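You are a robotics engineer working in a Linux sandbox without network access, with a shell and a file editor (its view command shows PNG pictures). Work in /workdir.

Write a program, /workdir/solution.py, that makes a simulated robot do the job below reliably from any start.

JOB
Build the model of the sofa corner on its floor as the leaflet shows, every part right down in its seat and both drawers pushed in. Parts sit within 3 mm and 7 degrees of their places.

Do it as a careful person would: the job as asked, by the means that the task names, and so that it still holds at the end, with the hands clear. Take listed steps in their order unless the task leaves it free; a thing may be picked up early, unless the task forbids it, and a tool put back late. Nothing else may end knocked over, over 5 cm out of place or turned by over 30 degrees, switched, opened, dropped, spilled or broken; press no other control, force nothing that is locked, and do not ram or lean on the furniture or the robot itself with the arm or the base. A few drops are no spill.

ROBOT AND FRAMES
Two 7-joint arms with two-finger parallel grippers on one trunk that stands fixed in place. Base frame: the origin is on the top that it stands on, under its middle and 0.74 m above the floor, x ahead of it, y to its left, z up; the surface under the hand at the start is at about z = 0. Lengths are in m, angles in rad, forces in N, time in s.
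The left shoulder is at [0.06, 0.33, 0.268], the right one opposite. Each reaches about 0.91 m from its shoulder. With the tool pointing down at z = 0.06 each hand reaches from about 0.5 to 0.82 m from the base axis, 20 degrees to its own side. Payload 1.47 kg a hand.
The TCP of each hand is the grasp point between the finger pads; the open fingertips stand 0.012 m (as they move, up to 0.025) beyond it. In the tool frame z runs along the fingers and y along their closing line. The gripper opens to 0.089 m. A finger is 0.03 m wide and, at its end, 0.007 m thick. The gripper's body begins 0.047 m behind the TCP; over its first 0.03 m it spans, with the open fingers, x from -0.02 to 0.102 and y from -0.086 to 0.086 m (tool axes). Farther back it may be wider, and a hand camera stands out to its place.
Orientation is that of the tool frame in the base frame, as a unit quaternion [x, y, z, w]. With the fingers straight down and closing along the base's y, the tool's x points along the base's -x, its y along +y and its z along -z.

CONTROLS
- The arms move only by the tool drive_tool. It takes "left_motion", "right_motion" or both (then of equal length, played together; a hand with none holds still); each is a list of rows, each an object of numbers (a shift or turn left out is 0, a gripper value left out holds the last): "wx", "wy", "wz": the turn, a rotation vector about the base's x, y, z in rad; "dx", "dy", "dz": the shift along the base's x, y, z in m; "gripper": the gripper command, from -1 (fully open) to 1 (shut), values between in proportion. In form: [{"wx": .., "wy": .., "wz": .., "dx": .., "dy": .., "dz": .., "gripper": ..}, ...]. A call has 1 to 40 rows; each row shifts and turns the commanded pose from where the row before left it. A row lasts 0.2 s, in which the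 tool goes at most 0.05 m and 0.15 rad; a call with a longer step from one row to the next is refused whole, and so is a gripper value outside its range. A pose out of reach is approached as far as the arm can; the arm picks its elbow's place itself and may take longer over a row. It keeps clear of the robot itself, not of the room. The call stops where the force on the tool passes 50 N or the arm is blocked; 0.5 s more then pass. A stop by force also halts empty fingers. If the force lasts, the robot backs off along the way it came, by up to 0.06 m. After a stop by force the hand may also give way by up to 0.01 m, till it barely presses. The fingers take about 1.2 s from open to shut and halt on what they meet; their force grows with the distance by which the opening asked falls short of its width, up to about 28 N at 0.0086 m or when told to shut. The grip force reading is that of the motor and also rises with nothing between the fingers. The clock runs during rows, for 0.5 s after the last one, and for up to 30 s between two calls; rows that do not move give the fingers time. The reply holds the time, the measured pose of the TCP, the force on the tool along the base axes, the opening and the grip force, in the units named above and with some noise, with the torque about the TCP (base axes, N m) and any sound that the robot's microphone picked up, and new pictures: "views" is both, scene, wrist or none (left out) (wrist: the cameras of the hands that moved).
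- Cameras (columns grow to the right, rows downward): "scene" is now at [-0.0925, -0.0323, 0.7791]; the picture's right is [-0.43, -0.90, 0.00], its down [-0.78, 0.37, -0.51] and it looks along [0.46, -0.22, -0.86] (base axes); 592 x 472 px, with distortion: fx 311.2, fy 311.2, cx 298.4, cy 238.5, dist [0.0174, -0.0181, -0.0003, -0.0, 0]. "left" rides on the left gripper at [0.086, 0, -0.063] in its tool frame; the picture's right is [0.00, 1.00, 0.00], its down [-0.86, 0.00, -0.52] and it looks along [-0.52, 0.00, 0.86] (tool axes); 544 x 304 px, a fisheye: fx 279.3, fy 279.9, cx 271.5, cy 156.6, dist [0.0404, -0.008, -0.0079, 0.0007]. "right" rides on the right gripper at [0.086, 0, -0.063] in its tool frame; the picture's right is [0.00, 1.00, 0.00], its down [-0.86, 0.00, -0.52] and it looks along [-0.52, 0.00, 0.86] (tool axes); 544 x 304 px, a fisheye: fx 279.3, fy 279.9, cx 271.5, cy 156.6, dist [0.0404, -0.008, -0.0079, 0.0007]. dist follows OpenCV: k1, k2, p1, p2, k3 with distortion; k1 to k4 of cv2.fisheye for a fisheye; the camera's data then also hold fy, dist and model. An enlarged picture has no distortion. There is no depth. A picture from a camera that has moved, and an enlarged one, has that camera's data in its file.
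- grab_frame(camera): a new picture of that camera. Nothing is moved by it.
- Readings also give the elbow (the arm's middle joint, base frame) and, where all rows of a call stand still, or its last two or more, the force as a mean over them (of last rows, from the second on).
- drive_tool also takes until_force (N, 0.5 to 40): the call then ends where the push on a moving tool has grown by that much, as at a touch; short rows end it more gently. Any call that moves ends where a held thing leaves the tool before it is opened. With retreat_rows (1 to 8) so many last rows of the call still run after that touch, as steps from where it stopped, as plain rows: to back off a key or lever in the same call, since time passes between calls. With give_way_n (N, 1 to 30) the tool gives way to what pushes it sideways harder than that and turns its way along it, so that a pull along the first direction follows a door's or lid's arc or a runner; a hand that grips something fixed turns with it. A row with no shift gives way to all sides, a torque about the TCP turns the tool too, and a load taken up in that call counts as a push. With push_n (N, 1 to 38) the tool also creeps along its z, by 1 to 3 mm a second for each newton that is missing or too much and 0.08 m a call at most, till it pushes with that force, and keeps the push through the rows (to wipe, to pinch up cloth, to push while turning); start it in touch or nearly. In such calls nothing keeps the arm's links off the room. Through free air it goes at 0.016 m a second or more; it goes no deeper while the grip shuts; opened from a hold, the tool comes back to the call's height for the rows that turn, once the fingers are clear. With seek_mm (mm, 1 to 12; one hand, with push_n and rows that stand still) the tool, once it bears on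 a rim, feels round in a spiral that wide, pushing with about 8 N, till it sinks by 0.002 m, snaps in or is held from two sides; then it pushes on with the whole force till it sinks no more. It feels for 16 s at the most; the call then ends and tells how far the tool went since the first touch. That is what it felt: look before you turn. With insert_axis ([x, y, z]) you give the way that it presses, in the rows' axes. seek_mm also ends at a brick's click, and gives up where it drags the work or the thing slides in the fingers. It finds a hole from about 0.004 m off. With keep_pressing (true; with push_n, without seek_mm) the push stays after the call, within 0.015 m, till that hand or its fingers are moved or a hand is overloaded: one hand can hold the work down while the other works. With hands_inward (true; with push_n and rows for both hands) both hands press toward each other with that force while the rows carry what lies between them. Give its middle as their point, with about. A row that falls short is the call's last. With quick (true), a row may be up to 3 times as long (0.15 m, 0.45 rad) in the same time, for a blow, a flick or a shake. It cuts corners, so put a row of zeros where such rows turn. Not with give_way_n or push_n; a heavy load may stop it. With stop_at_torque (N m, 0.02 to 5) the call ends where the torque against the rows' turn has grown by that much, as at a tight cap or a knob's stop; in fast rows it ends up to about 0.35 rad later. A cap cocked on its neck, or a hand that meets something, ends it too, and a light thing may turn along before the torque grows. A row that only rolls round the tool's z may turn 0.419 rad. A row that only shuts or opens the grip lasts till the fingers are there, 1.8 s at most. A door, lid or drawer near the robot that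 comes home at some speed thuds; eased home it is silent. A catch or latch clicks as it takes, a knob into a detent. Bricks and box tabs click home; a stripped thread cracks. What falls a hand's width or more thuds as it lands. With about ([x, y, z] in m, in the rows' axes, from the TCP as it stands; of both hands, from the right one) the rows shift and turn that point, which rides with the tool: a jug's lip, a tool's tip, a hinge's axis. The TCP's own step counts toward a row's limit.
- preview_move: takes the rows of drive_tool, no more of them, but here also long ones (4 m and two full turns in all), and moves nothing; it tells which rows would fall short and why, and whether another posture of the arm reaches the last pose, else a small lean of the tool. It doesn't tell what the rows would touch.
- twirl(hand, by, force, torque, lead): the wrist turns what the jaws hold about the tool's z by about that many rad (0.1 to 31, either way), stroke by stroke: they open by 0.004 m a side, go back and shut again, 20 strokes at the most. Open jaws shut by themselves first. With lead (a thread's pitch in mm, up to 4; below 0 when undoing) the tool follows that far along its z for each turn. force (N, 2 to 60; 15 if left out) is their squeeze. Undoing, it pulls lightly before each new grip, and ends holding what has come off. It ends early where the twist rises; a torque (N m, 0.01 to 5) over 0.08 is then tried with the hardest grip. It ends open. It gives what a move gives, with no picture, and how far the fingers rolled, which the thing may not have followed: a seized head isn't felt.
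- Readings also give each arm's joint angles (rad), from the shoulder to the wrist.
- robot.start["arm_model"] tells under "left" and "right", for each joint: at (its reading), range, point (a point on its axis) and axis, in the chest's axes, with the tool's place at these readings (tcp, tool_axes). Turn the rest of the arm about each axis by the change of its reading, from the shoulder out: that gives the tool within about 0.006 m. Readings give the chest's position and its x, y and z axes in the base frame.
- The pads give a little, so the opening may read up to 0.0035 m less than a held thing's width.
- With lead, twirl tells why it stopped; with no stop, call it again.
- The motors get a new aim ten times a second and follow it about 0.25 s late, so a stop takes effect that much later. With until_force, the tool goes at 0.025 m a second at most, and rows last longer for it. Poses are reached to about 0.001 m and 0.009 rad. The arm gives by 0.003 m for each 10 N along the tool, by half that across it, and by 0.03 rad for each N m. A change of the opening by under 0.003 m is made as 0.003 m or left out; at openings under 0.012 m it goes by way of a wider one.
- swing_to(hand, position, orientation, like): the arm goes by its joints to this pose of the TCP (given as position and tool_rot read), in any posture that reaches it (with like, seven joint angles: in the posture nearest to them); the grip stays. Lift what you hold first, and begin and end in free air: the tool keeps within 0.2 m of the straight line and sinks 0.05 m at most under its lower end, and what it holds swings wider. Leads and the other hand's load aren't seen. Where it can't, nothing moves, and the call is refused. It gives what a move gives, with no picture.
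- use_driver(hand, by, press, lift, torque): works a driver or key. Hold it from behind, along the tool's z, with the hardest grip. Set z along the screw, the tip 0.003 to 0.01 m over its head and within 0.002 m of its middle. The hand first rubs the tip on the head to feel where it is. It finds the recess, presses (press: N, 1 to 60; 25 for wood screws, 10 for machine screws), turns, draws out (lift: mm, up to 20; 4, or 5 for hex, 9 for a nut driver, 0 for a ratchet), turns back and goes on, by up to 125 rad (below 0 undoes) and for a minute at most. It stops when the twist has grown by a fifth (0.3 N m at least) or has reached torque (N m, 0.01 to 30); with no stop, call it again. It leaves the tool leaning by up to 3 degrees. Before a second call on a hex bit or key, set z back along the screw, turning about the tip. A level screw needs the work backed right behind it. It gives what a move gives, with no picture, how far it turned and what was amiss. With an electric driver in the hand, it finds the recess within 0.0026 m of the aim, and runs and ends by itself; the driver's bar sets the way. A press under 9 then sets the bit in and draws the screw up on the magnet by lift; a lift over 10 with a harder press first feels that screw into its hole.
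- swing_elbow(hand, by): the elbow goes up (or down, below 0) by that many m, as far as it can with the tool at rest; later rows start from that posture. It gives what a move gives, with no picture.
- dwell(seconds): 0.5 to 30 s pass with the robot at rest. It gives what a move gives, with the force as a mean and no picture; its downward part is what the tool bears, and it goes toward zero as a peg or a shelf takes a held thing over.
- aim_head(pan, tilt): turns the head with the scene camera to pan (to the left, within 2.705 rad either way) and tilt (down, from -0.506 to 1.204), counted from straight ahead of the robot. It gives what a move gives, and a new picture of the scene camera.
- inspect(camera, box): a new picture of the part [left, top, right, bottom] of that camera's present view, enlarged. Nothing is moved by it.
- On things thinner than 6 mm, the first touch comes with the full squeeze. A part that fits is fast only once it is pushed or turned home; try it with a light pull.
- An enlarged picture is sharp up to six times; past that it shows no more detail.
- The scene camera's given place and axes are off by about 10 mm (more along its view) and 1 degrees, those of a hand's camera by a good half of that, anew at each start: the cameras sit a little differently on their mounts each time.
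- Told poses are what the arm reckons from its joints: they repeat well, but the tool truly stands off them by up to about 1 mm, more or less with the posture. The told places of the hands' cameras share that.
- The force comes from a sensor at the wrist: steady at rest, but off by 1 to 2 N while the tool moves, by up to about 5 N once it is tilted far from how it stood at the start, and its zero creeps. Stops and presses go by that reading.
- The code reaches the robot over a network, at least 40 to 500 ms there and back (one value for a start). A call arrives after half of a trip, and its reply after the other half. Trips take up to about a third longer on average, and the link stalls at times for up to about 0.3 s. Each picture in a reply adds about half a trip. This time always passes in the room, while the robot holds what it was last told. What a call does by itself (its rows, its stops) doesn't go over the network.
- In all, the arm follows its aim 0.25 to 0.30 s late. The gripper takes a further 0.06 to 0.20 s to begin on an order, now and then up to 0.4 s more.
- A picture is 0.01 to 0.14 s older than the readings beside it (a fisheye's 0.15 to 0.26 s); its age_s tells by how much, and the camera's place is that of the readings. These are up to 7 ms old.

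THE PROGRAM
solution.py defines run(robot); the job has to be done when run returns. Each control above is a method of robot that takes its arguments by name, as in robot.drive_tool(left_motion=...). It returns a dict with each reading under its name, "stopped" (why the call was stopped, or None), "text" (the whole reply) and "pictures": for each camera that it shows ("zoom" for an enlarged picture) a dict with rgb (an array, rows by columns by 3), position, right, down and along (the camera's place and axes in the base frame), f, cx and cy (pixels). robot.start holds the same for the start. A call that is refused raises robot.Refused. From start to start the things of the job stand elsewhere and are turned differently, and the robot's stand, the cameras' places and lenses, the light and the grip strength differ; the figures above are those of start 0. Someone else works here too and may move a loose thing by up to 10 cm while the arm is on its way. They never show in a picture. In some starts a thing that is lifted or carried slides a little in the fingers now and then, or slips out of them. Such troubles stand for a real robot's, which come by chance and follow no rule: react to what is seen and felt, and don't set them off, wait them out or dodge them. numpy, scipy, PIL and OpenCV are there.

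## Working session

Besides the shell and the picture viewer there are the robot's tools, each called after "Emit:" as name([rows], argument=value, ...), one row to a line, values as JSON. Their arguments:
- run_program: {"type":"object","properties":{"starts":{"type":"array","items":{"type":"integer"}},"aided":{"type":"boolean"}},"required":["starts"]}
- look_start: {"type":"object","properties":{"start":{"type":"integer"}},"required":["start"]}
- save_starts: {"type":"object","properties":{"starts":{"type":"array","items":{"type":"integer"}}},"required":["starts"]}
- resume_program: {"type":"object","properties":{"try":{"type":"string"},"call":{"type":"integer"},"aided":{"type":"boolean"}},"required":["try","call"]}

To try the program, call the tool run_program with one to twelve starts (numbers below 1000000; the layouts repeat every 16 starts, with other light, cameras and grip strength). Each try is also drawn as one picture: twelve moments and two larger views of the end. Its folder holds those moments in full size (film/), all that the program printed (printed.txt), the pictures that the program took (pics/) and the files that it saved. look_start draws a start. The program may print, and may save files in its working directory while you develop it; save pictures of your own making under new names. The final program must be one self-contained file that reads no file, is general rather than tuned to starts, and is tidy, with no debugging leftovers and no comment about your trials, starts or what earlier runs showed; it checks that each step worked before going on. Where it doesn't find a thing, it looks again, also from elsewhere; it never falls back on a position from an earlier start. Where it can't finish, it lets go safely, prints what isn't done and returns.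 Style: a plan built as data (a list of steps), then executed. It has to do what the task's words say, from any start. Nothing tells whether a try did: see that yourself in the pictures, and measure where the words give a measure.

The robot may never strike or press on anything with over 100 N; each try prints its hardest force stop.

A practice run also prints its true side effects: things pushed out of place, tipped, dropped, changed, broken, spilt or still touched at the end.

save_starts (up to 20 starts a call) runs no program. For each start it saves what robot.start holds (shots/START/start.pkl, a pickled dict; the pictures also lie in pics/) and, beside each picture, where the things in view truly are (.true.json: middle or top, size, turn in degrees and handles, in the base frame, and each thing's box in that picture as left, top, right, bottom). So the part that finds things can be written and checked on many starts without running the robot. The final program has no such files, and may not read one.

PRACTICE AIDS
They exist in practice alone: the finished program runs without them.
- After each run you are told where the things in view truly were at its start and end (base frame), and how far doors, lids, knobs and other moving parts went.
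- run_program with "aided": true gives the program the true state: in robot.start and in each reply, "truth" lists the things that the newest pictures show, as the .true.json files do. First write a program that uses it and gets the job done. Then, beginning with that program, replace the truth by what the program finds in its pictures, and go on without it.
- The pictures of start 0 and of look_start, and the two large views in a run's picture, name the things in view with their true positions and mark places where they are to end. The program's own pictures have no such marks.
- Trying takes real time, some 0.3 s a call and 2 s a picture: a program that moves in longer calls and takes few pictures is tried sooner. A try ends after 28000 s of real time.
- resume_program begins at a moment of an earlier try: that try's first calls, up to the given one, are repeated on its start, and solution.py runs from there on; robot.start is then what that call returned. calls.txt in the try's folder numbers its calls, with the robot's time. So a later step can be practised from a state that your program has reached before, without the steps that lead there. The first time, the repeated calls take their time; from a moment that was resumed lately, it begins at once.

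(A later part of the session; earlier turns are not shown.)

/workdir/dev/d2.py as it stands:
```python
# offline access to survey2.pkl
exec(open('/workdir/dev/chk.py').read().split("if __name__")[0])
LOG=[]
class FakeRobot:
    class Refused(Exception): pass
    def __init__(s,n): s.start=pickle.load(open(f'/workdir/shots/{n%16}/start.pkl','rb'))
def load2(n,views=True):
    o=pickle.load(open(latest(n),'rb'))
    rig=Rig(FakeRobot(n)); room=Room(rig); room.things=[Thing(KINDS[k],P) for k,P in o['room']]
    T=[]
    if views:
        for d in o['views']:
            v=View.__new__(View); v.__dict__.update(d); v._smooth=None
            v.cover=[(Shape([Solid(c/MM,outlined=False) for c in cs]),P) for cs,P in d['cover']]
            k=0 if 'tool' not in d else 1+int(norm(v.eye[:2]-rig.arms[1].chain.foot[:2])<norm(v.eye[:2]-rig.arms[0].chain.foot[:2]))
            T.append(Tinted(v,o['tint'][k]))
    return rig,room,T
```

```bash
cd /workdir; cat src/fa_spot.py src/h_survey.py
```

```text
# ---------------------------------------------------------------------------
# Finding the parts by their colours and outlines
# ---------------------------------------------------------------------------

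COARSE = 2
KIT_REACH = 0.68      # what lies farther from the floor than this is more likely somebody else's
CERTAIN, SURE, FAIR = 0.8, 0.72, 0.62       # the least matches of a part that is where it is thought to be, by how likely that is
CLOSING = (2, 1.3, 1, 0.8)      # mm: how far from an outline its edges are sought, in the rounds of a fit to several views
TINT_NOISE = np.array([0.03, 0.04, 0.25], np.float32)


def tints(colours):
    red, green, blue = np.moveaxis(np.log(colours + 8), -1, 0)
    return np.stack([red - green, green - blue, green], -1)


def table_tint(views, floor):
    """The table's colour in one camera, from round the floor."""
    points = apply(floor, grid((0.3, 0.01), (0.2, 0.01), (0, 1)) + FLOOR.shape.middle * (1, 1, 0))
    found = []
    for view in views:
        pixels = view.project(points)
        keep = view.holds(pixels) & ~view.covered(points + 1 * MM * UP, [(FLOOR.shape, floor)])
        found.append(sample(view.smooth, pixels)[0][keep])
    return np.median(tints(np.vstack(found)), 0)


class Tinted:
    """A view at half size, as the difference of its colours from the bare table nearby."""

    def __init__(self, view, table):
        self.view, self.maps = view, {}
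        tint = tints(view.smooth[::COARSE, ::COARSE]) - table.astype(np.float32)
        ground = 0
        for tolerance in (2.5, 1.2):
            bare = np.exp(-0.5 * (((tint - ground) / (tolerance * TINT_NOISE)) ** 2).sum(2, keepdims=True))
            ground = cv2.GaussianBlur(tint * bare, (0, 0), 10) / (cv2.GaussianBlur(bare, (0, 0), 10)[..., None] + 0.03)
        self.tint = (tint - ground * np.float32((1, 1, 0.5))) / TINT_NOISE

    def likeness(self, kind):
        """From 0 to 1, how much of each pixel has the colour of this kind."""
        for colour in set(kind.colours) - set(self.maps):
            aim = np.float32(colour) / TINT_NOISE
            share = np.clip(self.tint @ aim / (aim @ aim), 0, 1.6)
            stray = norm(self.tint - share[..., None] * aim, axis=2) / (1.5 + 0.2 * share * norm(aim))
            self.maps[colour] = np.minimum(share, 1) * np.exp(-0.5 * stray ** 2)
        return np.max([self.maps[colour] for colour in kind.colours], 0)

    def on_level(self, pixels, z):
        """Where the lines of sight through these pixels of the half-size picture cross a height."""
        view = self.view
        rays = np.insert((np.atleast_2d(pixels) * COARSE - view.centre) / view.focal, 2, 1, 1) @ view.T[:3, :3].T
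        return view.eye + rays * ((z - view.eye[2]) / np.minimum(rays[:, 2:], -0.05))

    def stencil(self, thing):
        """The thing's silhouette less a band round it, and the pixel of its corner."""
        outlines = [self.view.project(cloud) / COARSE for cloud in thing.coloured]
        corner = np.floor(np.vstack(outlines).min(0)).astype(int) - 4
        inside = np.zeros(np.clip(np.ceil(np.vstack(outlines).max(0)).astype(int) + 5 - corner, 1, 600)[::-1], np.uint8)
        for outline in outlines:
            cv2.fillConvexPoly(inside, cv2.convexHull(np.round((outline - corner) * 8).astype(np.int32)), 1, shift=3)
        band = cv2.dilate(inside, np.ones((7, 7))) - inside
        return np.float32(inside / max(inside.sum(), 1) - band / max(band.sum(), 1)), corner

    def slide(self, thing, likeness, reach):
        """Slide the thing over its support, by up to reach pixels, to where its colour fills it best."""
        stencil, corner = self.stencil(thing)
        size = np.array(stencil.shape[::-1]) + 2 * reach
        patch = cv2.warpAffine(likeness, np.c_[np.eye(2), reach - corner], tuple(size), flags=cv2.INTER_NEAREST)
        _, score, _, place = cv2.minMaxLoc(cv2.matchTemplate(patch, stencil, cv2.TM_CCORR))
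        pixel = self.view.project(thing.middle) / COARSE + place - reach
        return score, Thing(thing.kind, shifted(thing.pose, self.on_level(pixel, thing.middle[2])[0] - thing.middle))

    def patches(self, kind, z, cover):
        """Places at this height where the picture has a patch of the kind's colour."""
        likeness = self.likeness(kind)
        scale = self.view.focal[0] / COARSE / (1.3 * (self.view.eye[2] - z))
        size = max(1.0, 0.3 * scale * np.prod(kind.shape.high - kind.shape.low) ** (1 / 3))
        blob = cv2.GaussianBlur(likeness, (0, 0), size) - cv2.GaussianBlur(likeness, (0, 0), 2.5 * size)
        peaks = np.argwhere((blob > 0.12) & (blob == cv2.dilate(blob, np.ones((int(4 * size) | 1,) * 2))))[:, ::-1]
        points = self.on_level(peaks, z)
        return points[self.view.holds(peaks * COARSE, 4) & in_reach(points) & ~self.view.covered(points, cover)]

    def contrast(self, thing, cover):
        """How much more of its colour lies inside the thing's outline than outside; None if too little is in view."""
        if not self.view.holds(self.view.project(thing.middle)):
            return None
        stencil, corner = self.stencil(thing)
        means, ground = [], FLOOR_TOP if thing.corners[:, 2].min() > FLOOR_TOP / 2 else 0.0
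        for part, z, least in ((stencil > 0, thing.middle[2], 0.55), (stencil < 0, ground + 1 * MM, 0.25)):
            pixels = np.argwhere(part)[::1 + part.sum() // 200, ::-1] + corner
            free = self.view.holds(pixels * COARSE) & ~self.view.covered(self.on_level(pixels, z), cover)
            if free.sum() <= least * len(free):
                return None
            means.append(self.likeness(thing.kind)[tuple(pixels[free].T[::-1])].mean())
        return means[0] - means[1]


def in_reach(points):
    return (points[..., 0] > -0.1) & (points[..., 0] < 0.75) & (np.abs(points[..., 1]) < 1.0)


def slid(pose, x):
    """The pose shifted over the table by x[0] and x[1], and turned on the spot by x[2]."""
    return frame(pose[:3, 3] + (x[0], x[1], 0), upright(0, 0, 0, x[2])[:3, :3] @ pose[:3, :3])


def look_alikes(thing, fallen):
    """The thing turned half round about those of its own axes for which only its holes tell the difference."""
    about, kind = frame(thing.kind.shape.middle), thing.kind
    axes = [Z] * (kind.turns == 1) + [Y, X][:1 + (kind.turns == 1)] * bool(fallen and kind.shape.holes and kind.grips)
    return [Thing(kind, thing.pose @ about @ frame(turn=np.pi * np.eye(3)[axis]) @ inv(about)) for axis in axes]


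def spins_freely(thing):
    return thing.kind.turns == ROUND and abs(thing.pose[2, 2]) > 0.9


def refit(thing, views, cover, reach, turn, widths=(1.2, 0.7, 0.4, 0.3, 0.3)):
    """The thing where its edges fit these views, up to reach and turn from where it was thought to be; and the fit."""
    turn = 1e-6 if spins_freely(thing) else turn
    cell = reach / 8
    steps = grid((reach, cell), (reach, cell), (turn, max(cell / thing.kind.shape.radius, turn / 8)))
    found = fit(views, thing.kind.shape, lambda v, x: inv(v.T) @ slid(thing.pose, x), np.zeros(3), [reach, reach, turn],
                cover=cover, search=(steps, 1.5 * reach + turn * thing.kind.shape.radius, 0.7 * cell), widths=widths)
    return Thing(thing.kind, slid(thing.pose, found.x)), found


def refit_freely(thing, views, cover, slack, widths, shape=None):
    """The thing with all six freedoms fitted, turned about its middle; and the fit."""
    centre = frame(thing.middle)

    def pose(x):
        return centre @ twist(x) @ inv(centre) @ thing.pose

    found = fit(views, shape or thing.kind.shape, lambda v, x: inv(v.T) @ pose(x), np.zeros(6), np.repeat(slack, 3), cover, widths=widths)
    return Thing(thing.kind, pose(found.x)), found


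def find_at_seat(kind, seat, views, cover):
    """A part as these views show it in a seat or, if that is clearly more like them, caught on its way in; and the match."""
    thing, best = refit_freely(Thing(kind, seat.pose), views, cover, (2 * MM, 0.03), CLOSING, kind.seated_shape)
    say("at seat", kind.name, best.x * 1e3, best.match, best.seen)
    if best.match >= CERTAIN:
        return thing, best.match
    tip = 0.16 * (seat.entry[2] != 0)
    slack = np.array([3 * MM, 3 * MM, 3 * MM, 0.1, 0.1, 1e-6 if kind.turns == ROUND else 0.05])
    steps = grid((2 * MM, 1 * MM), (2 * MM, 1 * MM), (3 * MM, 1 * MM), (tip / 2, 0.02), (tip / 2, 0.02), (0, 1))
    search, fits = (steps, 4 * MM + tip * kind.shape.radius, 0.8 * MM), []
    backs = np.arange(3 * MM, norm(seat.entry) + 3 * MM, 5 * MM)
    for shape, back, (x, y) in itertools.product({kind.shape, kind.seated_shape}, backs, grid((tip, 0.16), (tip, 0.16))):
        start = shifted(seat.pose, -back * unit(seat.entry)) @ frame(turn=(x, y, 0))
        found = fit(views, shape, lambda v, x: inv(v.T) @ start @ twist(x), np.zeros(6), slack, cover, search, CLOSING[1:])
        fits.append((found, start @ twist(found.x)))
    found, pose = max(fits, key=lambda pair: pair[0].evidence)
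    say("caught", step_between(seat.pose, pose) * 1e3, found.match)
    return (Thing(kind, pose), found.match) if found.match > best.match + 0.08 else (thing, best.match)


def proposals(kind, tinted, cover, supports):
    """Things of this kind, on the table or one of the supports, that would explain a patch of colour; with their scores."""
    found = []
    rests = kind.rests if supports else kind.rests[:1 + len(kind.falls)]
    for seen, support, rest in itertools.product(tinted, [None, *supports], rests):
        model = Thing(kind, raised(rest, support.top if support else 0.0))
        likeness = seen.likeness(kind)
        sweep = 0 if spins_freely(model) else 360 if kind.turns != 2 or rest is not kind.rests[0] else 180
        for point in seen.patches(kind, model.middle[2], cover):
            if support and not support.lies_under(point):
                continue
            reach = int((0.8 if kind.mirrors else 0.5) * kind.shape.radius * seen.view.focal[0] / COARSE / norm(point - seen.view.eye)) + 3
            yaws = np.arange(0, sweep + 1, 10 if kind.shape.radius > 0.05 else 15) * DEG
            turned_ones = [Thing(kind, upright(0, 0, 0, yaw) @ model.pose) for yaw in yaws]
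            found.append(max((seen.slide(Thing(kind, shifted(t.pose, point - t.middle)), likeness, reach) for t in turned_ones),
                             key=lambda pair: pair[0]))
    return sorted((pair for pair in found if pair[0] > 0.25), key=lambda pair: -pair[0])


def alike(a, b, reach, turn):
    """Whether two things of one kind stand much the same."""
    if norm(a.middle - b.middle) > reach:
        return False
    agree = dot(a.pose[:3, :3].T, b.pose[:3, :3].T)
    return agree[2] > np.cos(turn) and (a.kind.turns == ROUND or np.abs(agree).min() > np.cos(turn))


def best_of(fits):
    """Of a thing and its look-alikes, each with its fit, the one that fits best; in doubt if another does nearly as well."""
    (thing, found), *rivals = sorted(fits, key=lambda pair: -pair[1].evidence)
    thing.doubt = any(found.evidence - rival.evidence < 0.12 for _, rival in rivals)
    return thing, found


def refit_leaning(thing, views, cover):
    """The thing fitted from leans to all sides; and the fit."""
    about = frame(thing.middle)
    leans = [about @ frame(turn=(x, y, 0)) @ inv(about) @ thing.pose for x, y in grid((0.3, 0.3), (0.3, 0.3))]
    fits = [refit_freely(Thing(thing.kind, pose), views, cover, (0.01, 0.4), (5, 4, 3, 2.5, 2, 1.3)) for pose in leans]
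    best = max(fits, key=lambda pair: pair[1].evidence)[0]
    return best_of([refit_freely(twin, views, cover, (3 * MM, 0.1), CLOSING[:3]) for twin in (best, *look_alikes(best, True))])


def appraise(thing, tinted, cover, reach=10 * MM, fallen=False, leaning=False):
    """The thing fitted to the views that show it from different sides, and from 0 to 1 how well they bear it out."""
    showing, sides = [], []
    for seen in sorted(tinted, key=lambda t: norm(t.view.project(thing.middle) / t.view.size - 0.5)):
        side = unit(seen.view.eye - thing.middle)
        if len(showing) < 5 and all(side @ other < 0.995 for other in sides) and seen.contrast(thing, cover) is not None:
            showing.append(seen)
            sides.append(side)
    if not showing:
        return 0.0, thing
    views = [seen.view for seen in showing]
    first = refit(thing, views, cover, reach, 12 * DEG, CLOSING[:3])
    thing, found = best_of([first, *(refit(twin, views, cover, 3 * MM, 2 * DEG, CLOSING[:3]) for twin in look_alikes(first[0], fallen))])
    if leaning and len(views) > 1 and found.match < 0.85:
        leant, better = refit_leaning(thing, views, cover)
        if better.match > found.match + 0.12:
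            thing, found = leant, better
    thing.fallen = fallen
    contrasts = [seen.contrast(thing, cover) or 0.0 for seen in showing]
    thing.info = ([round(float(c),2) for c in contrasts], round(float(found.match), 2)); thing.views=views
    return np.mean(np.clip([*contrasts, 0.2], 0, 0.6)) / 0.6 * found.match ** 2, thing


def discover(kind, count, tinted, room, fallen=False):
    """Add up to count things of this kind that the views show to the room."""
    cover, taken, tried, rated = room.cover(), room.filled(kind), [], []
    for _, thing in proposals(kind, tinted, cover, room.supports() if fallen else []):
        if len(tried) < 6 + 4 * count + 10 * fallen and not any(alike(thing, t, 7 * MM, 20 * DEG) for t in tried) \
                and clearance(thing.blocks, taken) > -8 * MM:
            tried.append(thing)
            merit, thing = appraise(thing, tinted, cover, fallen=fallen, leaning=fallen and len(tried) <= 4 * count + 2)
            aside = abs(apply(inv(room.floor.pose), thing.middle)[0])
            merit *= np.interp(aside, (KIT_REACH - 0.08, KIT_REACH), (1, 0.4)) * 0.7 ** max(room.times_lost(thing) - 1, 0)
            rated += [(merit * (1.0 if thing.pose[2, 2] > 0.9 or fallen else 0.6), thing)] * bool(merit > 0.15)
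    found = []
    LOG.append((kind, [r for r in rated if clearance(r[1].blocks, taken) > -3 * MM]))
    for _, thing in sorted(rated, key=lambda pair: -pair[0]):
        if len(found) < count and clearance(thing.blocks, room.filled(kind)) > -3 * MM:
            found.append(thing)
            room.things.append(thing)
    return found


# ---------------------------------------------------------------------------
# Looking round the table
# ---------------------------------------------------------------------------

STOCK = {WINDOW: 1, BASE: 1, BACK: 1, SIDEBOARD: 1, LEG_RACK: 1, TOP: 1, PAD: 2, ARMREST: 2, DRAWER: 2,
         STAND: 1, VASE: 1, SHADE: 1, TRESTLE: 2, LEG: 4}
HEAD_TILT = 1.04
CALIBRATION_VIEWS = (((-110, -90, 220), -2.4), ((110, -80, 230), -0.3), ((-20, 60, 220), 1.8),     # place over the floor, yaw
                     ((90, 30, 130), 0.8), ((-90, 10, 130), -1.3), ((0, -90, 120), -2.6))


class Surveyor:
    """Finds out what stands where."""

    def __init__(self, rig, room, mover):
        self.rig, self.room, self.mover = rig, room, mover

    def find_floor(self):
        """Find the floor with the head camera."""
        self.mover.park_both()
        for pan in (0.0, -0.5, 0.5):
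            view = self.rig.turn_head(pan, HEAD_TILT)
            guess = spot_floor(view, (0.35, 0), np.array([0.25, 0.55]), np.arange(0, 360, 3) * DEG)
            pose, found = sight_floor(self.rig.picture(apply(guess, FLOOR.shape.middle), 2.5), guess, 0.02, 4 * DEG)
            if found.match > 0.7:
                self.room.things.append(Thing(FLOOR, upright(*guess[:2, 3], 0, yaw_of(pose))))
                return
        raise Trouble("the model's floor is not to be seen")

    def calibrate_hands(self):
        """Set both hand cameras right by views of the floor from several sides."""
        floor, height = self.room.floor, (0, UNKNOWN_HEIGHT)
        (left, front, _), (right, rear, _) = FLOOR.shape.low / MM, FLOOR.shape.high / MM
        unknown = list(carried(floor.pose, [block((-900, left), (-400, 400), height), block((right, 900), (-400, 400), height),
                                            block((left, right), (rear, 400), height), block((left, right), (-400, front), height),
                                            block((-900, 900), (rear + 150, 400), (0, 900))]))
        self.room.fixtures += unknown
        for arm in sorted(self.rig.arms, key=lambda a: -norm(a.chain.foot - floor.middle)):
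            side, views = np.sign(arm.chain.foot[1]), []
            for (x, y, z), yaw in CALIBRATION_VIEWS:
                for nearer, higher in ((0, 0), (50, 0), (-60, 0), (100, 0), (100, 50), (170, 50), (240, 50)):
                    place = apply(floor.pose, np.array((side * (x - nearer), y, z + higher)) * MM)
                    if self.mover.visit(arm, pointing_down(place, side * yaw)):
                        views.append(arm.wide_picture())
                        break
            fix, pose, misfits = calibrate(views, floor.pose)
            print(arm.name, len(views), np.round(np.array(misfits) * 1e3, 2))
            if len(misfits) < 3 or np.median(misfits) > 1 * MM:
                print(f"The {arm.name} hand's camera could not be set right; that hand stays idle.")
                continue
            arm.fix, floor.pose, arm.table_tint = fix, pose, table_tint(views, pose)
        del self.room.fixtures[-len(unknown):]

    def calibrate_head(self):
        self.mover.park_both()
        floor, views, sightings = self.room.floor, [], []
        for pan in (0.4, 0.0, -0.4):
            self.rig.turn_head(pan + np.arctan2(floor.middle[1], floor.middle[0] + 0.1), HEAD_TILT)
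            views.append(self.rig.picture(floor.middle, 3))
            pose, found = sight_floor(views[-1], floor.pose, 0.04, 4 * DEG)
            if found.match > 0.7:
                sightings.append((views[-1].told, inv(views[-1].T) @ pose))
        if sightings:
            self.rig.head_fix = solve_fix(sightings, floor.pose, np.array([0.01] * 3 + [0.015] * 3 + [1e-5] * 3))[0]
        self.rig.table_tint = table_tint(views, floor.pose)

    def find_leaflet(self):
        """Find the leaflet on its stand behind the floor, and by it the wall."""
        near = self.room.floor.pose @ upright(0.05, 0.19)
        view = self.rig.turn_head(float(np.arctan2(near[1, 3], near[0, 3] + 0.1)), HEAD_TILT - 0.15)
        view.cover = self.robot_cover()
        guesses = [Thing(LEAFLET, near @ upright(x, y)) for x, y in grid((0.2, 0.05), (0.05, 0.05))]
        leaflet, result = max((refit(guess, [view], (), 0.032, 8 * DEG, (8, 5, 4)) for guess in guesses), key=lambda pair: pair[1].evidence)
        say("leaflet", leaflet.middle * 1e3, result.match, result.seen)
        self.room.things.append(leaflet)
        self.room.add_wall(leaflet)

    def robot_cover(self, looking=None):
        """The robot's own links, as they hide the table from the head or from this arm's hand."""
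        blocks = list(TRUNK)
        for arm in self.rig.arms:
            links, hand = arm.chain.links(arm.q)[0], carried(arm.tool, hand_blocks(arm.gap))
            blocks += [*links[:4], *hand[6:8]] if arm is looking else [*links, *hand]
        return as_cover(blocks)

    def head_views(self, places):
        self.mover.park_both()
        found, cover = [], self.robot_cover()
        for place in places:
            if not self.rig.head.holds(self.rig.head.project(np.array(place)), 110) or not found:
                self.rig.turn_head(float(np.arctan2(place[1], place[0] + 0.1)), HEAD_TILT)
            view = self.rig.picture(np.array(place), 3)
            view.cover = cover
            found.append(Tinted(view, self.rig.table_tint))
        return found

    def hand_view(self, arm):
        view = arm.wide_picture()
        view.cover += self.robot_cover(arm)
        return Tinted(view, arm.table_tint)

    def views_all_round(self, offset=0.0):
        """Views of the whole table from the head and from both hands; offset shifts the hands' viewpoints."""
        middle = self.room.floor.middle
        found = self.head_views([(x, middle[1] + y, 0) for y in (0.45, 0.15, -0.15, -0.45) for x in (0.18, 0.48)])
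        for arm in self.mover.working_arms:
            for count, bearing in enumerate(np.arange(-1.4, 1.41, 0.35) + offset):
                above = arm.chain.forward(arm.chain.poised(bearing))[0][0][:3, 3]
                if abs(above[1] - middle[1]) < KIT_REACH + 0.05 and above[1] * np.sign(arm.chain.foot[1]) > -0.1:
                    inward = pointing_down(above, bearing + np.pi + 0.35 * (-1) ** count, -0.1)
                    outward = pointing_down(above, bearing, -0.2)
                    for tool in (inward, outward)[:2 - count % 2]:
                        if self.mover.visit(arm, tool):
                            found.append(self.hand_view(arm))
        return found

    def close_views(self, place, count, height=0.2):
        """Views of a place by the hands, from different sides."""
        found, sides = [], []
        for arm in sorted(self.mover.working_arms, key=lambda a: abs(norm((place - a.chain.foot)[:2]) - 0.4) + 0.1 * a.parked):
            bearing = np.arctan2(*(place - arm.chain.foot)[1::-1])
            for tilt, turn in itertools.product((0.0, 0.35), (0, 2.1, -2.1, 1.05, -1.05, 2.8, -2.8)):
                back = (height + 0.063) * np.tan(0.45 + tilt) - 0.086 - 0.063 * np.sin(tilt)
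                tool = pointing_down(apply(upright(*place[:2], height, bearing + turn), (-back, 0, 0)), bearing + turn, tilt)
                side = unit(arm.camera(tool)[:3, 3] - place)
                if len(found) < count and all(side @ other < 0.93 for other in sides) and self.mover.visit(arm, tool):
                    found.append(self.hand_view(arm))
                    sides.append(side)
        return found

    def absent(self, tinted):
        """The loose parts that these views should show and don't."""
        gone = []
        for thing in self.room.loose():
            contrasts = [c for c in (seen.contrast(thing, self.room.cover([thing])) for seen in tinted) if c is not None]
            if contrasts and max(contrasts) < 0.25:
                say("faint", thing.kind.name, (thing.middle * 1e3).round(), np.array(contrasts))
            gone += [thing] * bool(contrasts and max(contrasts) < 0.06)
        return gone

    def knocked(self, lost, tinted):
        """The loose parts near a lost one whose outlines aren't where they were."""
        gone = []
        for thing in self.room.loose():
            if clearance(thing.blocks, lost.blocks, 0.1) < 0.06:
                found = refit(thing, [seen.view for seen in tinted], self.room.cover([thing]), 3 * MM, 2 * DEG, CLOSING[:3])[1]
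                say("neighbour", thing.kind.name, found.match, found.seen)
                gone += [thing] * bool(found.seen > 0.5 and found.match < 0.5)
        return gone

    def settle_doubt(self, thing):
        """Tell the sides of a part apart by a closer look."""
        merit, seen = appraise(thing, self.close_views(thing.middle, 3, 0.17), self.room.cover([thing]), 5 * MM, thing.fallen, thing.fallen)
        say("doubt", thing.kind.name, merit, yaw_of(seen.pose @ inv(thing.pose)) / DEG, seen.doubt)
        thing.pose, thing.doubt = seen.pose if merit > 0.3 else thing.pose, False

    def look_again(self, lost, seat):
        """Find a part that has gone missing: in or on a seat, round where it was last known to be, or anywhere."""
        self.room.forget([lost])
        self.room.losses.append(lost)
        tinted = self.close_views(lost.middle * (1, 1, 0.5), 3)
        self.room.forget(self.absent(tinted) + self.knocked(lost, tinted))
        views, cover, known = [seen.view for seen in tinted], self.room.cover(), self.room.of(lost.kind)
        near = seat is not None and norm(seat.pose[:3, 3] - lost.pose[:3, 3]) < 0.06
        caught, match = find_at_seat(lost.kind, seat, views, cover) if near else (None, 0.0)
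        if match < CERTAIN:
            self.add_missing(tinted, True)
        rivals = [thing for thing in self.room.of(lost.kind) if thing not in known]
        if match > max([FAIR] + [refit_freely(thing, views, cover, (1 * MM, 0.01), CLOSING)[1].match for thing in rivals]):
            self.room.forget(rivals)
            self.room.things.append(caught)
        for k, t in enumerate(tinted):
            show("again" + lost.kind.name.replace(" ", ""), t.view, [x for x in self.room.things if x.kind in STOCK and not x.seated][::-1])
        self.add_missing(tinted, True)
        self.take_stock(tinted)

    def unseated(self):
        """The seated parts that views of the model don't bear out."""
        floor, gone = self.room.floor, []
        views = [seen.view for x in (-0.07, 0.1) for seen in self.close_views(apply(floor.pose, (x, -0.02, 0.07)), 3, 0.24)]
        for thing in [thing for thing in self.room.things if thing.seated]:
            shape, cover = thing.kind.seated_shape, self.room.cover([thing])
            results = [refit_freely(thing, [view], cover, (1.5 * MM, 0.01), (2, 1.3, 1), shape)[1] for view in views]
            showing = [view for view, result in zip(views, results) if result.seen > 0.15]
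            found = refit_freely(thing, showing, cover, (3 * MM, 0.03), CLOSING, shape)[0]
            say("review", thing.kind.name, *(f"{r.match:.2f}/{r.seen:.2f}" for r in results), (found.middle - thing.middle) * 1e3)
            faint = max((r.match for r in results if r.seen > 0.15), default=0) < (0.45 if thing.kind.mirrors else 0.7)
            if len(showing) > 1 and (faint or norm(found.middle - thing.middle) > IN_PLACE + 0.5 * MM):
                gone.append(thing)
        for view in views:
            show("review", view, [thing for thing in self.room.things if thing.seated])
        return gone

    def missing(self):
        return {kind: count - len(self.room.of(kind)) for kind, count in STOCK.items() if count > len(self.room.of(kind))}

    def add_missing(self, tinted, fallen):
        for kind, count in self.missing().items():
            for thing in discover(kind, count, tinted, self.room, fallen):
                say("found", kind.name, thing.middle * 1e3, thing.pose[2, :3], yaw_of(thing.pose) / DEG, thing.info)
                rack = thing.pose @ inv(WINDOW.rests[0])
                if kind is WINDOW and abs(rack[2, 3]) < 3 * MM and rack[2, 2] > 0.99:
                    self.room.forget(self.room.of(WINDOW_RACK))
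                    self.room.things.append(Thing(WINDOW_RACK, rack))

    def survey(self):
        """Take the first stock, and set the leaflet's place right by the same views."""
        tinted, leaflet = self.views_all_round(), self.room.of(LEAFLET)[0]
        found, result = refit(leaflet, [seen.view for seen in tinted], (), 0.012, 3 * DEG, (8, 5, 4))
        say("leaflet", (found.middle - leaflet.middle) * 1e3, result.match)
        leaflet.pose = found.pose
        self.add_missing(tinted, False)
        self.take_stock(tinted, False, (0.17, 0.09))

    def take_stock(self, tinted=(), fallen=True, offsets=(0.0, 0.17)):
        """Find all parts of the kit, looking again from elsewhere for those not seen at first."""
        for offset in offsets:
            if self.missing():
                tinted = [*tinted, *self.views_all_round(offset)]
                self.add_missing(tinted, fallen)
        self.room.fence()
```

```bash
cd /workdir; sed -n 1,40p runs/045_start52/log.txt | cut -c1-220; sed -n 165,260p runs/045_start52/log.txt | cut -c1-200; grep -n -i trestle runs/045_start52/printed.txt | head; cat dev/y4.py; cat dev/sh.py dev/q7.py
```

```text
leaflet [608.43 -21.48 131.  ] 0.94 1.00
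leaflet [-3.5  -1.42  0.  ] 0.89
found window [ 471.32 -302.22   76.  ] [0. 0. 1.] 88.15 ([0.84, 0.62, 0.54, 0.7], 0.73)
found base [317.26 350.78  11.9 ] [0. 0. 1.] -102.95 ([0.8, 0.79, 0.81, 0.76, 0.79], 0.9)
found back [507.61 452.48  25.  ] [0. 0. 1.] 88.50 ([0.82, 0.73, 0.68, 0.73, 0.7], 0.85)
found sideboard [476.31 -31.45  38.7 ] [0. 0. 1.] 89.01 ([0.7, 0.69, 0.42, 0.72, 0.62], 0.89)
found leg rack [220.15 344.35   8.  ] [0. 0. 1.] 90.26 ([0.4, 0.44, 0.63, 0.46, 0.52], 0.98)
found table top [  69.4  -143.96    4.25] [0. 0. 1.] 99.07 ([0.81, 0.88, 0.66, 0.8, 0.68], 0.86)
found pad [205.73 515.21   6.95] [0. 0. 1.] 76.40 ([0.84, 0.81, 0.81, 0.79, 0.73], 0.99)
found pad [132.71 203.78   6.95] [0. 0. 1.] 28.38 ([0.86, 0.78, 0.78, 0.77, 0.84], 0.93)
found armrest [289.48 507.07  16.1 ] [0. 0. 1.] 121.66 ([0.68, 0.7, 0.72, 0.75, 0.65], 0.96)
found armrest [472.97 118.17  16.1 ] [0. 0. 1.] 159.92 ([0.74, 0.76, 0.71, 0.74, 0.76], 0.8)
found drawer [ 346.84 -360.59    9.85] [0. 0. 1.] -71.15 ([0.62, 0.5, 0.61, 0.65, 0.62], 0.96)
found drawer [ 390.54 -260.34    9.85] [0. 0. 1.] -114.25 ([0.58, 0.6, 0.58, 0.59, 0.42], 0.91)
found lamp stand [ 234.32 -204.53   56.  ] [0. 0. 1.] 0.00 ([0.54, 0.6, 0.76, 0.58, 0.47], 0.91)
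found vase [ 332.82 -168.56   18.4 ] [0. 0. 1.] 0.00 ([0.6, 0.62, 0.7, 0.64, 0.67], 0.86)
found lampshade [ 360.67 -446.41   13.5 ] [0. 0. 1.] 0.00 ([0.68, 0.77, 0.84, 0.59, 0.79], 0.9)
found trestle [152.5  -94.88  25.  ] [0. 0. 1.] 105.12 ([0.58, 0.57, 0.45, 0.59, 0.53], 0.74)
found trestle [533.34 -49.07  25.  ] [0. 0. 1.] 2.79 ([0.85, 0.6, 0.78], 0.51)
found leg [161.61 321.12  19.5 ] [0. 0. 1.] -0.00 ([0.61, 0.59, 0.61, 0.53, 0.56], 0.91)
found leg [425.46 296.79  19.5 ] [0. 0. 1.] 0.00 ([0.57, 0.55, 0.62, 0.61, 0.64], 0.83)
found leg [435.   360.61  19.5 ] [0. 0. 1.] 0.00 ([0.63, 0.58, 0.54, 0.61, 0.59], 0.8)
found leg [331.41 464.97  19.5 ] [0. 0. 1.] -0.00 ([0.61, 0.59, 0.36, 0.51, 0.41], 0.83)
== rear left leg t 213.00 575
seat L leg from [425. 297.  20.] w13 t-0/-0 m9/9 h[0, 0, 18] so22 to [356.69 146.41  20.  ] [0. 0. 1.]
look leg [-0.6  0.4  0. ] -0.00 0.93 1.00
grip 12.80 13.00 [-0.15  0.17  0.11  1.63 -1.25  0.01] 0.00 0.98 0.68
held leg [-0.02 -0.05  0.06  0.43 -1.22  0.01] 0.99
floor [ 0.24 -0.13  0.08  0.26 -0.17 -0.11] [0.23 0.14 0.25] 0.93 0.36
insert False short -0.55 off [ 0.31 -0.02 -0.55 -0.6   2.79  3.91] [-0.8  0.5  2.4]
floor [ 0.1  -0.02  0.17  0.22 -0.12 -0.54] [0.18 0.13 0.26] 0.91 0.40
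after [ 0.23  0.58 -0.27 -2.88  1.58 -0.  ] 0.97 0.74
== rear right leg t 275.40 644
seat L leg from [162. 321.  19.] w13 t-30/-30 m9/9 h[0, 2, 23] so22 to [357.24  14.41  20.  ] [0. 0. 1.]
look leg [-0.59  0.75  0.  ] 0.00 0.96 1.00
grip 13.20 13.00 [-1.21 -0.37  0.08  3.49  0.31  1.49] 0.09 0.80 0.67
held leg [ 0.01 -0.09  0.    0.59  0.18  0.56] 0.82 [0.01 0.11] 0.83 [-1.99 93.77] 0.86
floor [ 0.05 -0.63  0.36 -0.22  1.11 -1.99] [0.32 0.1  0.14] 0.86 0.66
insert False short -0.47 off [ 0.01 -0.57 -0.47  1.74 -5.99  3.84] [ 2.6 -0.1  3.1]
floor [ 0.02 -0.43  0.19 -0.31  0.58 -1.72] [0.25 0.09 0.16] 0.90 0.72
after [-0.1  -1.08 -0.23  1.4   0.33 -2.49] 0.38 0.55
TROUBLE the armrest is not clearly seen in its seat
== right armrest t 909.00 1056
at seat armrest [  0.36  -1.71  -0.27 -10.06  -0.46   1.61] 0.94 1.00
== left trestle t 943.80 1071
review base 0.99/0.37 1.00/0.03 0.99/0.38 1.00/0.32 1.00/0.43 1.00/0.44 [ 0.59 -1.3   0.3 ]
review back 0.94/0.72 0.93/0.94 0.97/1.00 0.97/0.64 0.94/0.71 0.98/0.81 [ 0.87 -1.59 -0.03]
review pad 0.95/0.79 0.93/0.81 1.00/0.39 0.97/1.00 0.61/0.76 1.00/0.40 [ 0.39 -0.77 -0.3 ]
review leg 0.00/0.00 0.00/0.00 0.00/0.00 0.00/0.00 0.00/0.00 0.00/0.00 [0. 0. 0.]
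review leg 0.00/0.00 0.00/0.00 0.00/0.00 0.00/0.00 0.00/0.00 0.00/0.00 [0. 0. 0.]
review leg 0.00/0.00 0.00/0.00 0.00/0.00 0.00/0.00 0.00/0.00 0.00/0.00 [0. 0. 0.]
review leg 0.00/0.00 0.00/0.00 0.00/0.00 0.00/0.00 0.00/0.00 0.00/0.00 [0. 0. 0.]
review pad 0.91/0.81 0.97/0.83 1.00/0.41 0.89/1.00 0.81/0.72 1.00/0.38 [ 0.21 -1.48 -0.13]
review armrest 0.94/1.00 0.85/0.69 0.95/0.70 0.61/1.00 0.82/0.67 1.00/0.17 [ 1.15 -1.8  -0.57]
review armrest 0.89/0.72 0.99/1.00 0.67/0.23 0.96/0.79 0.96/1.00 1.00/0.72 [ 0.22 -1.58 -0.07]
== left trestle t 1030.20 1108
seat L trestle from [153. -95.  25.] w48 t-0/-0 m9/5 h[0, 0, 21] so22 to [245.83 111.95  20.  ] [0. 0. 1.]
look trestle [0.07 0.13 0.  ] 0.09 0.82 1.00
grip 48.00 48.00 [ 0.1  -0.02 -0.11  1.84 -0.37 -4.55] 0.16 0.87 0.87
held trestle [ 0.01  0.02  0.06  0.01 -1.83  1.47] 0.86 [ 0.12 -1.63] 0.88 [ 0.09 -5.43] 0.90
floor [-0.4   0.04  0.22 -0.16 -0.36 -0.12] [0.28 0.13 0.3 ] 0.94 0.16
insert True short -0.27 off [ 0.13  0.09 -0.27 -3.03 -2.01 -2.33] [-1.   0.  -0.6]
floor [-0.4   0.15 -0.14  0.11 -0.43 -0.08] [0.24 0.12 0.32] 0.84 0.21
after [ 0.1  -0.1  -0.34  1.22 -4.64  1.26] 0.77 0.84
== right trestle t 1065.20 1130
seat L trestle from [533. -49.  25.] w48 t-0/-0 m9/9 h[-12, 0, 35] so22 to [246.1   47.95  20.  ] [0. 0. 1.]
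look trestle [-4.23 -6.04 -0.  ] -3.45 0.39 0.29
TROUBLE the trestle is not where it was seen
== right trestle t 1077.40 1140
neighbour sideboard 0.90 1.00
found trestle [533.53 -77.37  24.  ] [0. 1. 0.] -178.76 ([0.77], 0.49)
== right trestle t 1117.00 1186
set down R sideboard from [476. -31.  39.] w40 t0/0 m9/9 h[0, 0, 59] so14 to [100. 120.   0.] [0. 0. 1.]
look sideboard [ 0.25 -0.59  0.  ] -0.10 0.95 1.00
grip 40.00 40.00 [ 0.08  0.39  0.02  0.38 -0.08 -0.1 ] 0.00 0.91 0.86
held sideboard [ 0.04  0.04  0.06  0.16 -0.93 -0.49] 0.95
set down [ 1.04 -0.35  0.2  -0.59  6.19  6.26]
== right trestle t 1175.50 1268
None None to None None
TROUBLE the trestle can't be taken as it was seen
== right trestle t 1175.50 1305
found trestle [ 540.92 -145.63   25.  ] [0. 0. 1.] 3.47 ([0.57, 0.18, 0.58], 0.53)
== right trestle t 1213.30 1358
seat R trestle from [ 541. -146.   25.] w48 t-0/-0 m9/9 h[-16, 0, 31] so22 to [246.1   47.95  20.  ] [0. 0. 1.]
look trestle [ 3.73 -2.22  0.  ] 0.39 0.31 0.75
TROUBLE the trestle is not where it was seen
== right trestle t 1242.80 1375
found trestle [526.75  51.27  25.  ] [0. 0. 1.] 4.93 ([0.73], 0.52)
== right trestle t 1272.00 1398
seat R trestle from [527.  51.  25.] w48 t-0/-0 m9/9 h[-16, 0, 31] so22 to [246.1   47.95  20.  ] [0. 0. 1.]
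look trestle [ 5.94 -6.84 -0.  ] -1.12 0.40 0.74
TROUBLE the trestle is not where it was seen
== right trestle t 1296.10 1408
found trestle [529.63  24.7   24.  ] [0. 1. 0.] 0.33 ([0.67, 0.58], 0.58)
== right trestle t 1333.90 1447
None None to None None
TROUBLE the trestle can't be taken as it was seen
== right trestle t 1333.90 1490
found trestle [528.46  71.19  27.52] [-0.05  1.    0.03] 1.08 ([0.51, 0.71], 0.6)
== right trestle t 1405.50 1523
None None to None None
TROUBLE the trestle can't be taken as it was seen
== right trestle t 1405.50 1547
found trestle [530.59  51.25  24.  ] [0. 1. 0.] 177.23 ([0.68, 0.55], 0.54)
== right trestle t 1475.00 1572
None None to None None
TROUBLE the trestle can't be taken as it was seen
== right trestle t 1475.00 1594
found trestle [530.33  24.27  24.  ] [0. 1. 0.] 3.30 ([0.67, 0.53], 0.6)
== right trestle t 1543.50 1625
None None to None None
TROUBLE the trestle can't be taken as it was seen
== right trestle t 1543.50 1652
found trestle [528.97  49.97  25.  ] [0. 0. 1.] 3.77 ([0.57, 0.79], 0.56)
== right trestle t 1614.20 1677
seat R trestle from [529.  50.  25.] w48 t-0/-0 m9/9 h[-16, 0, 31] so22 to [246.1   47.95  20.  ] [0. 0. 1.]
look trestle [ 3.47 -3.29  0.  ] 0.03 0.37 0.74
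TROUBLE the trestle is not where it was seen
== right trestle t 1638.00 1685
found trestle [530.64  13.42  24.  ] [0. 1. 0.] 3.46 ([0.64, 0.47], 0.61)
== right trestle t 1677.50 1705
None None to None None
TROUBLE the trestle can't be taken as it was seen
== right trestle t 1677.50 1725
found trestle [530.22  30.92  25.  ] [0. 0. 1.] 3.61 ([0.59, 0.74], 0.69)
== right trestle t 1749.20 1748
seat R trestle from [530.  31.  25.] w48 t-0/-0 m9/9 h[-16, 0, 31] so22 to [246.1   47.95  20.  ] [0. 0. 1.]
look trestle [ 3.4  -2.39  0.  ] 0.21 0.41 0.74
TROUBLE the trestle is not where it was seen
== right trestle t 1771.10 1755
found trestle [531.68   5.69  24.  ] [0. 1. 0.] 4.00 ([0.59, 0.52], 0.57)
== right trestle t 1809.60 1773
None None to None None
TROUBLE the trestle can't be taken as it was seen
== right trestle t 1809.60 1792
found trestle [529.63  52.17  24.  ] [0. 1. 0.] -176.37 ([0.56, 0.8], 0.64)
7:right trestle: the trestle is not where it was seen.
8:right trestle: the trestle can't be taken as it was seen.
9:right trestle: the trestle is not where it was seen.
10:right trestle: the trestle is not where it was seen.
11:right trestle: the trestle can't be taken as it was seen.
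12:right trestle: the trestle can't be taken as it was seen.
13:right trestle: the trestle can't be taken as it was seen.
14:right trestle: the trestle can't be taken as it was seen.
15:right trestle: the trestle is not where it was seen.
16:right trestle: the trestle can't be taken as it was seen.
exec(open('/workdir/dev/q7.py').read().split("if __name__")[0])
def case(run,kind,pat,k=0):
    fs=shots(run,pat)[3*k:3*k+3]
    T,R=tinted_of(fs,int(run.split('start')[1])%16)
    R.things=[t for t in R.things if t.kind is not kind or kind in (LEG,DRAWER)]
    st=pickle.load(open(fs[0],'rb'))['state']
    seated={tuple(np.round(p[:3,3],4)) for n,p,s,*_ in st['things'] if s}
    for t in R.things: t.seated=tuple(np.round(t.pose[:3,3],4)) in seated
    cover=R.cover()
    props=proposals(kind,T,cover,R.supports())
    print(run,kind.name,len(props))
    tried=[]
    for sc,t in props:
        if any(alike(t,u,7*MM,20*DEG) for u in tried): continue
        tried.append(t)
        if len(tried)>LIMIT: break
        worst=min(R.things,key=lambda o:clearance(t.blocks,o.blocks))
        c0=clearance(t.blocks,R.filled(kind))
        t0=time.time(); m,u=appraise(t,T,cover,fallen=True,leaning=True); print("%.1fs"%(time.time()-t0),end="")
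        w2=min(R.things,key=lambda o:clearance(u.blocks,o.blocks))
        print('  %.2f'%sc,(t.middle*1e3).round(),t.pose[2,:3].round(1),'%s %.0f'%(worst.kind.name,c0*1e3),'-> %.2f'%m,(u.middle*1e3).round(),u.pose[2,:3].round(2),getattr(u,'info',None),'%s %.0f'%(w2.kind.name,1e3*clearance(u.blocks,R.filled(kind))))
    return T,R
LIMIT=5
def say(*a): pass
if __name__=='__main__':
    T,R=case('041_start31',SIDEBOARD,'againsideboard')
    L=R.of(LEAFLET)[0]; print('leaflet',L.pose[:3,3]*1e3)
    case('040_start40',SIDEBOARD,'againsideboard',len(shots('040_start40','againsideboard'))//3-1)
    case('041_start33',SIDEBOARD,'againsideboard')
    case('041_start38',SIDEBOARD,'againsideboard',len(shots('041_start38','againsideboard'))//3-1)
# load debug shots
exec(open('/workdir/dev/d2.py').read())
def shot(f):
    o=pickle.load(open(f,'rb')); d=o['view']
    v=View.__new__(View); v.__dict__.update(d); v._smooth=None
    v.cover=[(Shape([Solid(c/MM,outlined=False) for c in cs]),P) for cs,P in d['cover']]
    return v,[Thing(KINDS[k],P) for k,P in o['things']],[Thing(KINDS[k],P) for k,P in o['room']]
def shots(run,pat): return sorted(glob.glob(f'/workdir/runs/{run}/s*{pat}*.pkl'))
exec(open('/workdir/dev/sh.py').read())
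def say(*a): print(*a)
def tinted_of(fs,n):
    out=[]
    for f in fs:
        v,th,room=shot(f); out.append(v)
    fl=[t for t in room if t.kind is FLOOR][0]
    tint=table_tint(out,fl.pose)
    rig=Rig(FakeRobot(n)); R=Room(rig); R.things=room
    return [Tinted(v,tint) for v in out],R
if __name__=='__main__':
    T,R=tinted_of(shots('021_start2','again')[:3],2)
    t0=time.time(); 
    for t in discover(LEG,1,T,R,True): print(t.middle*1e3,t.pose[2,:3],yaw_of(t.pose)/DEG,t.info)
    print(time.time()-t0,[(round(m,2),(t.middle*1e3).round()) for m,t in LOG[-1][1]])
```

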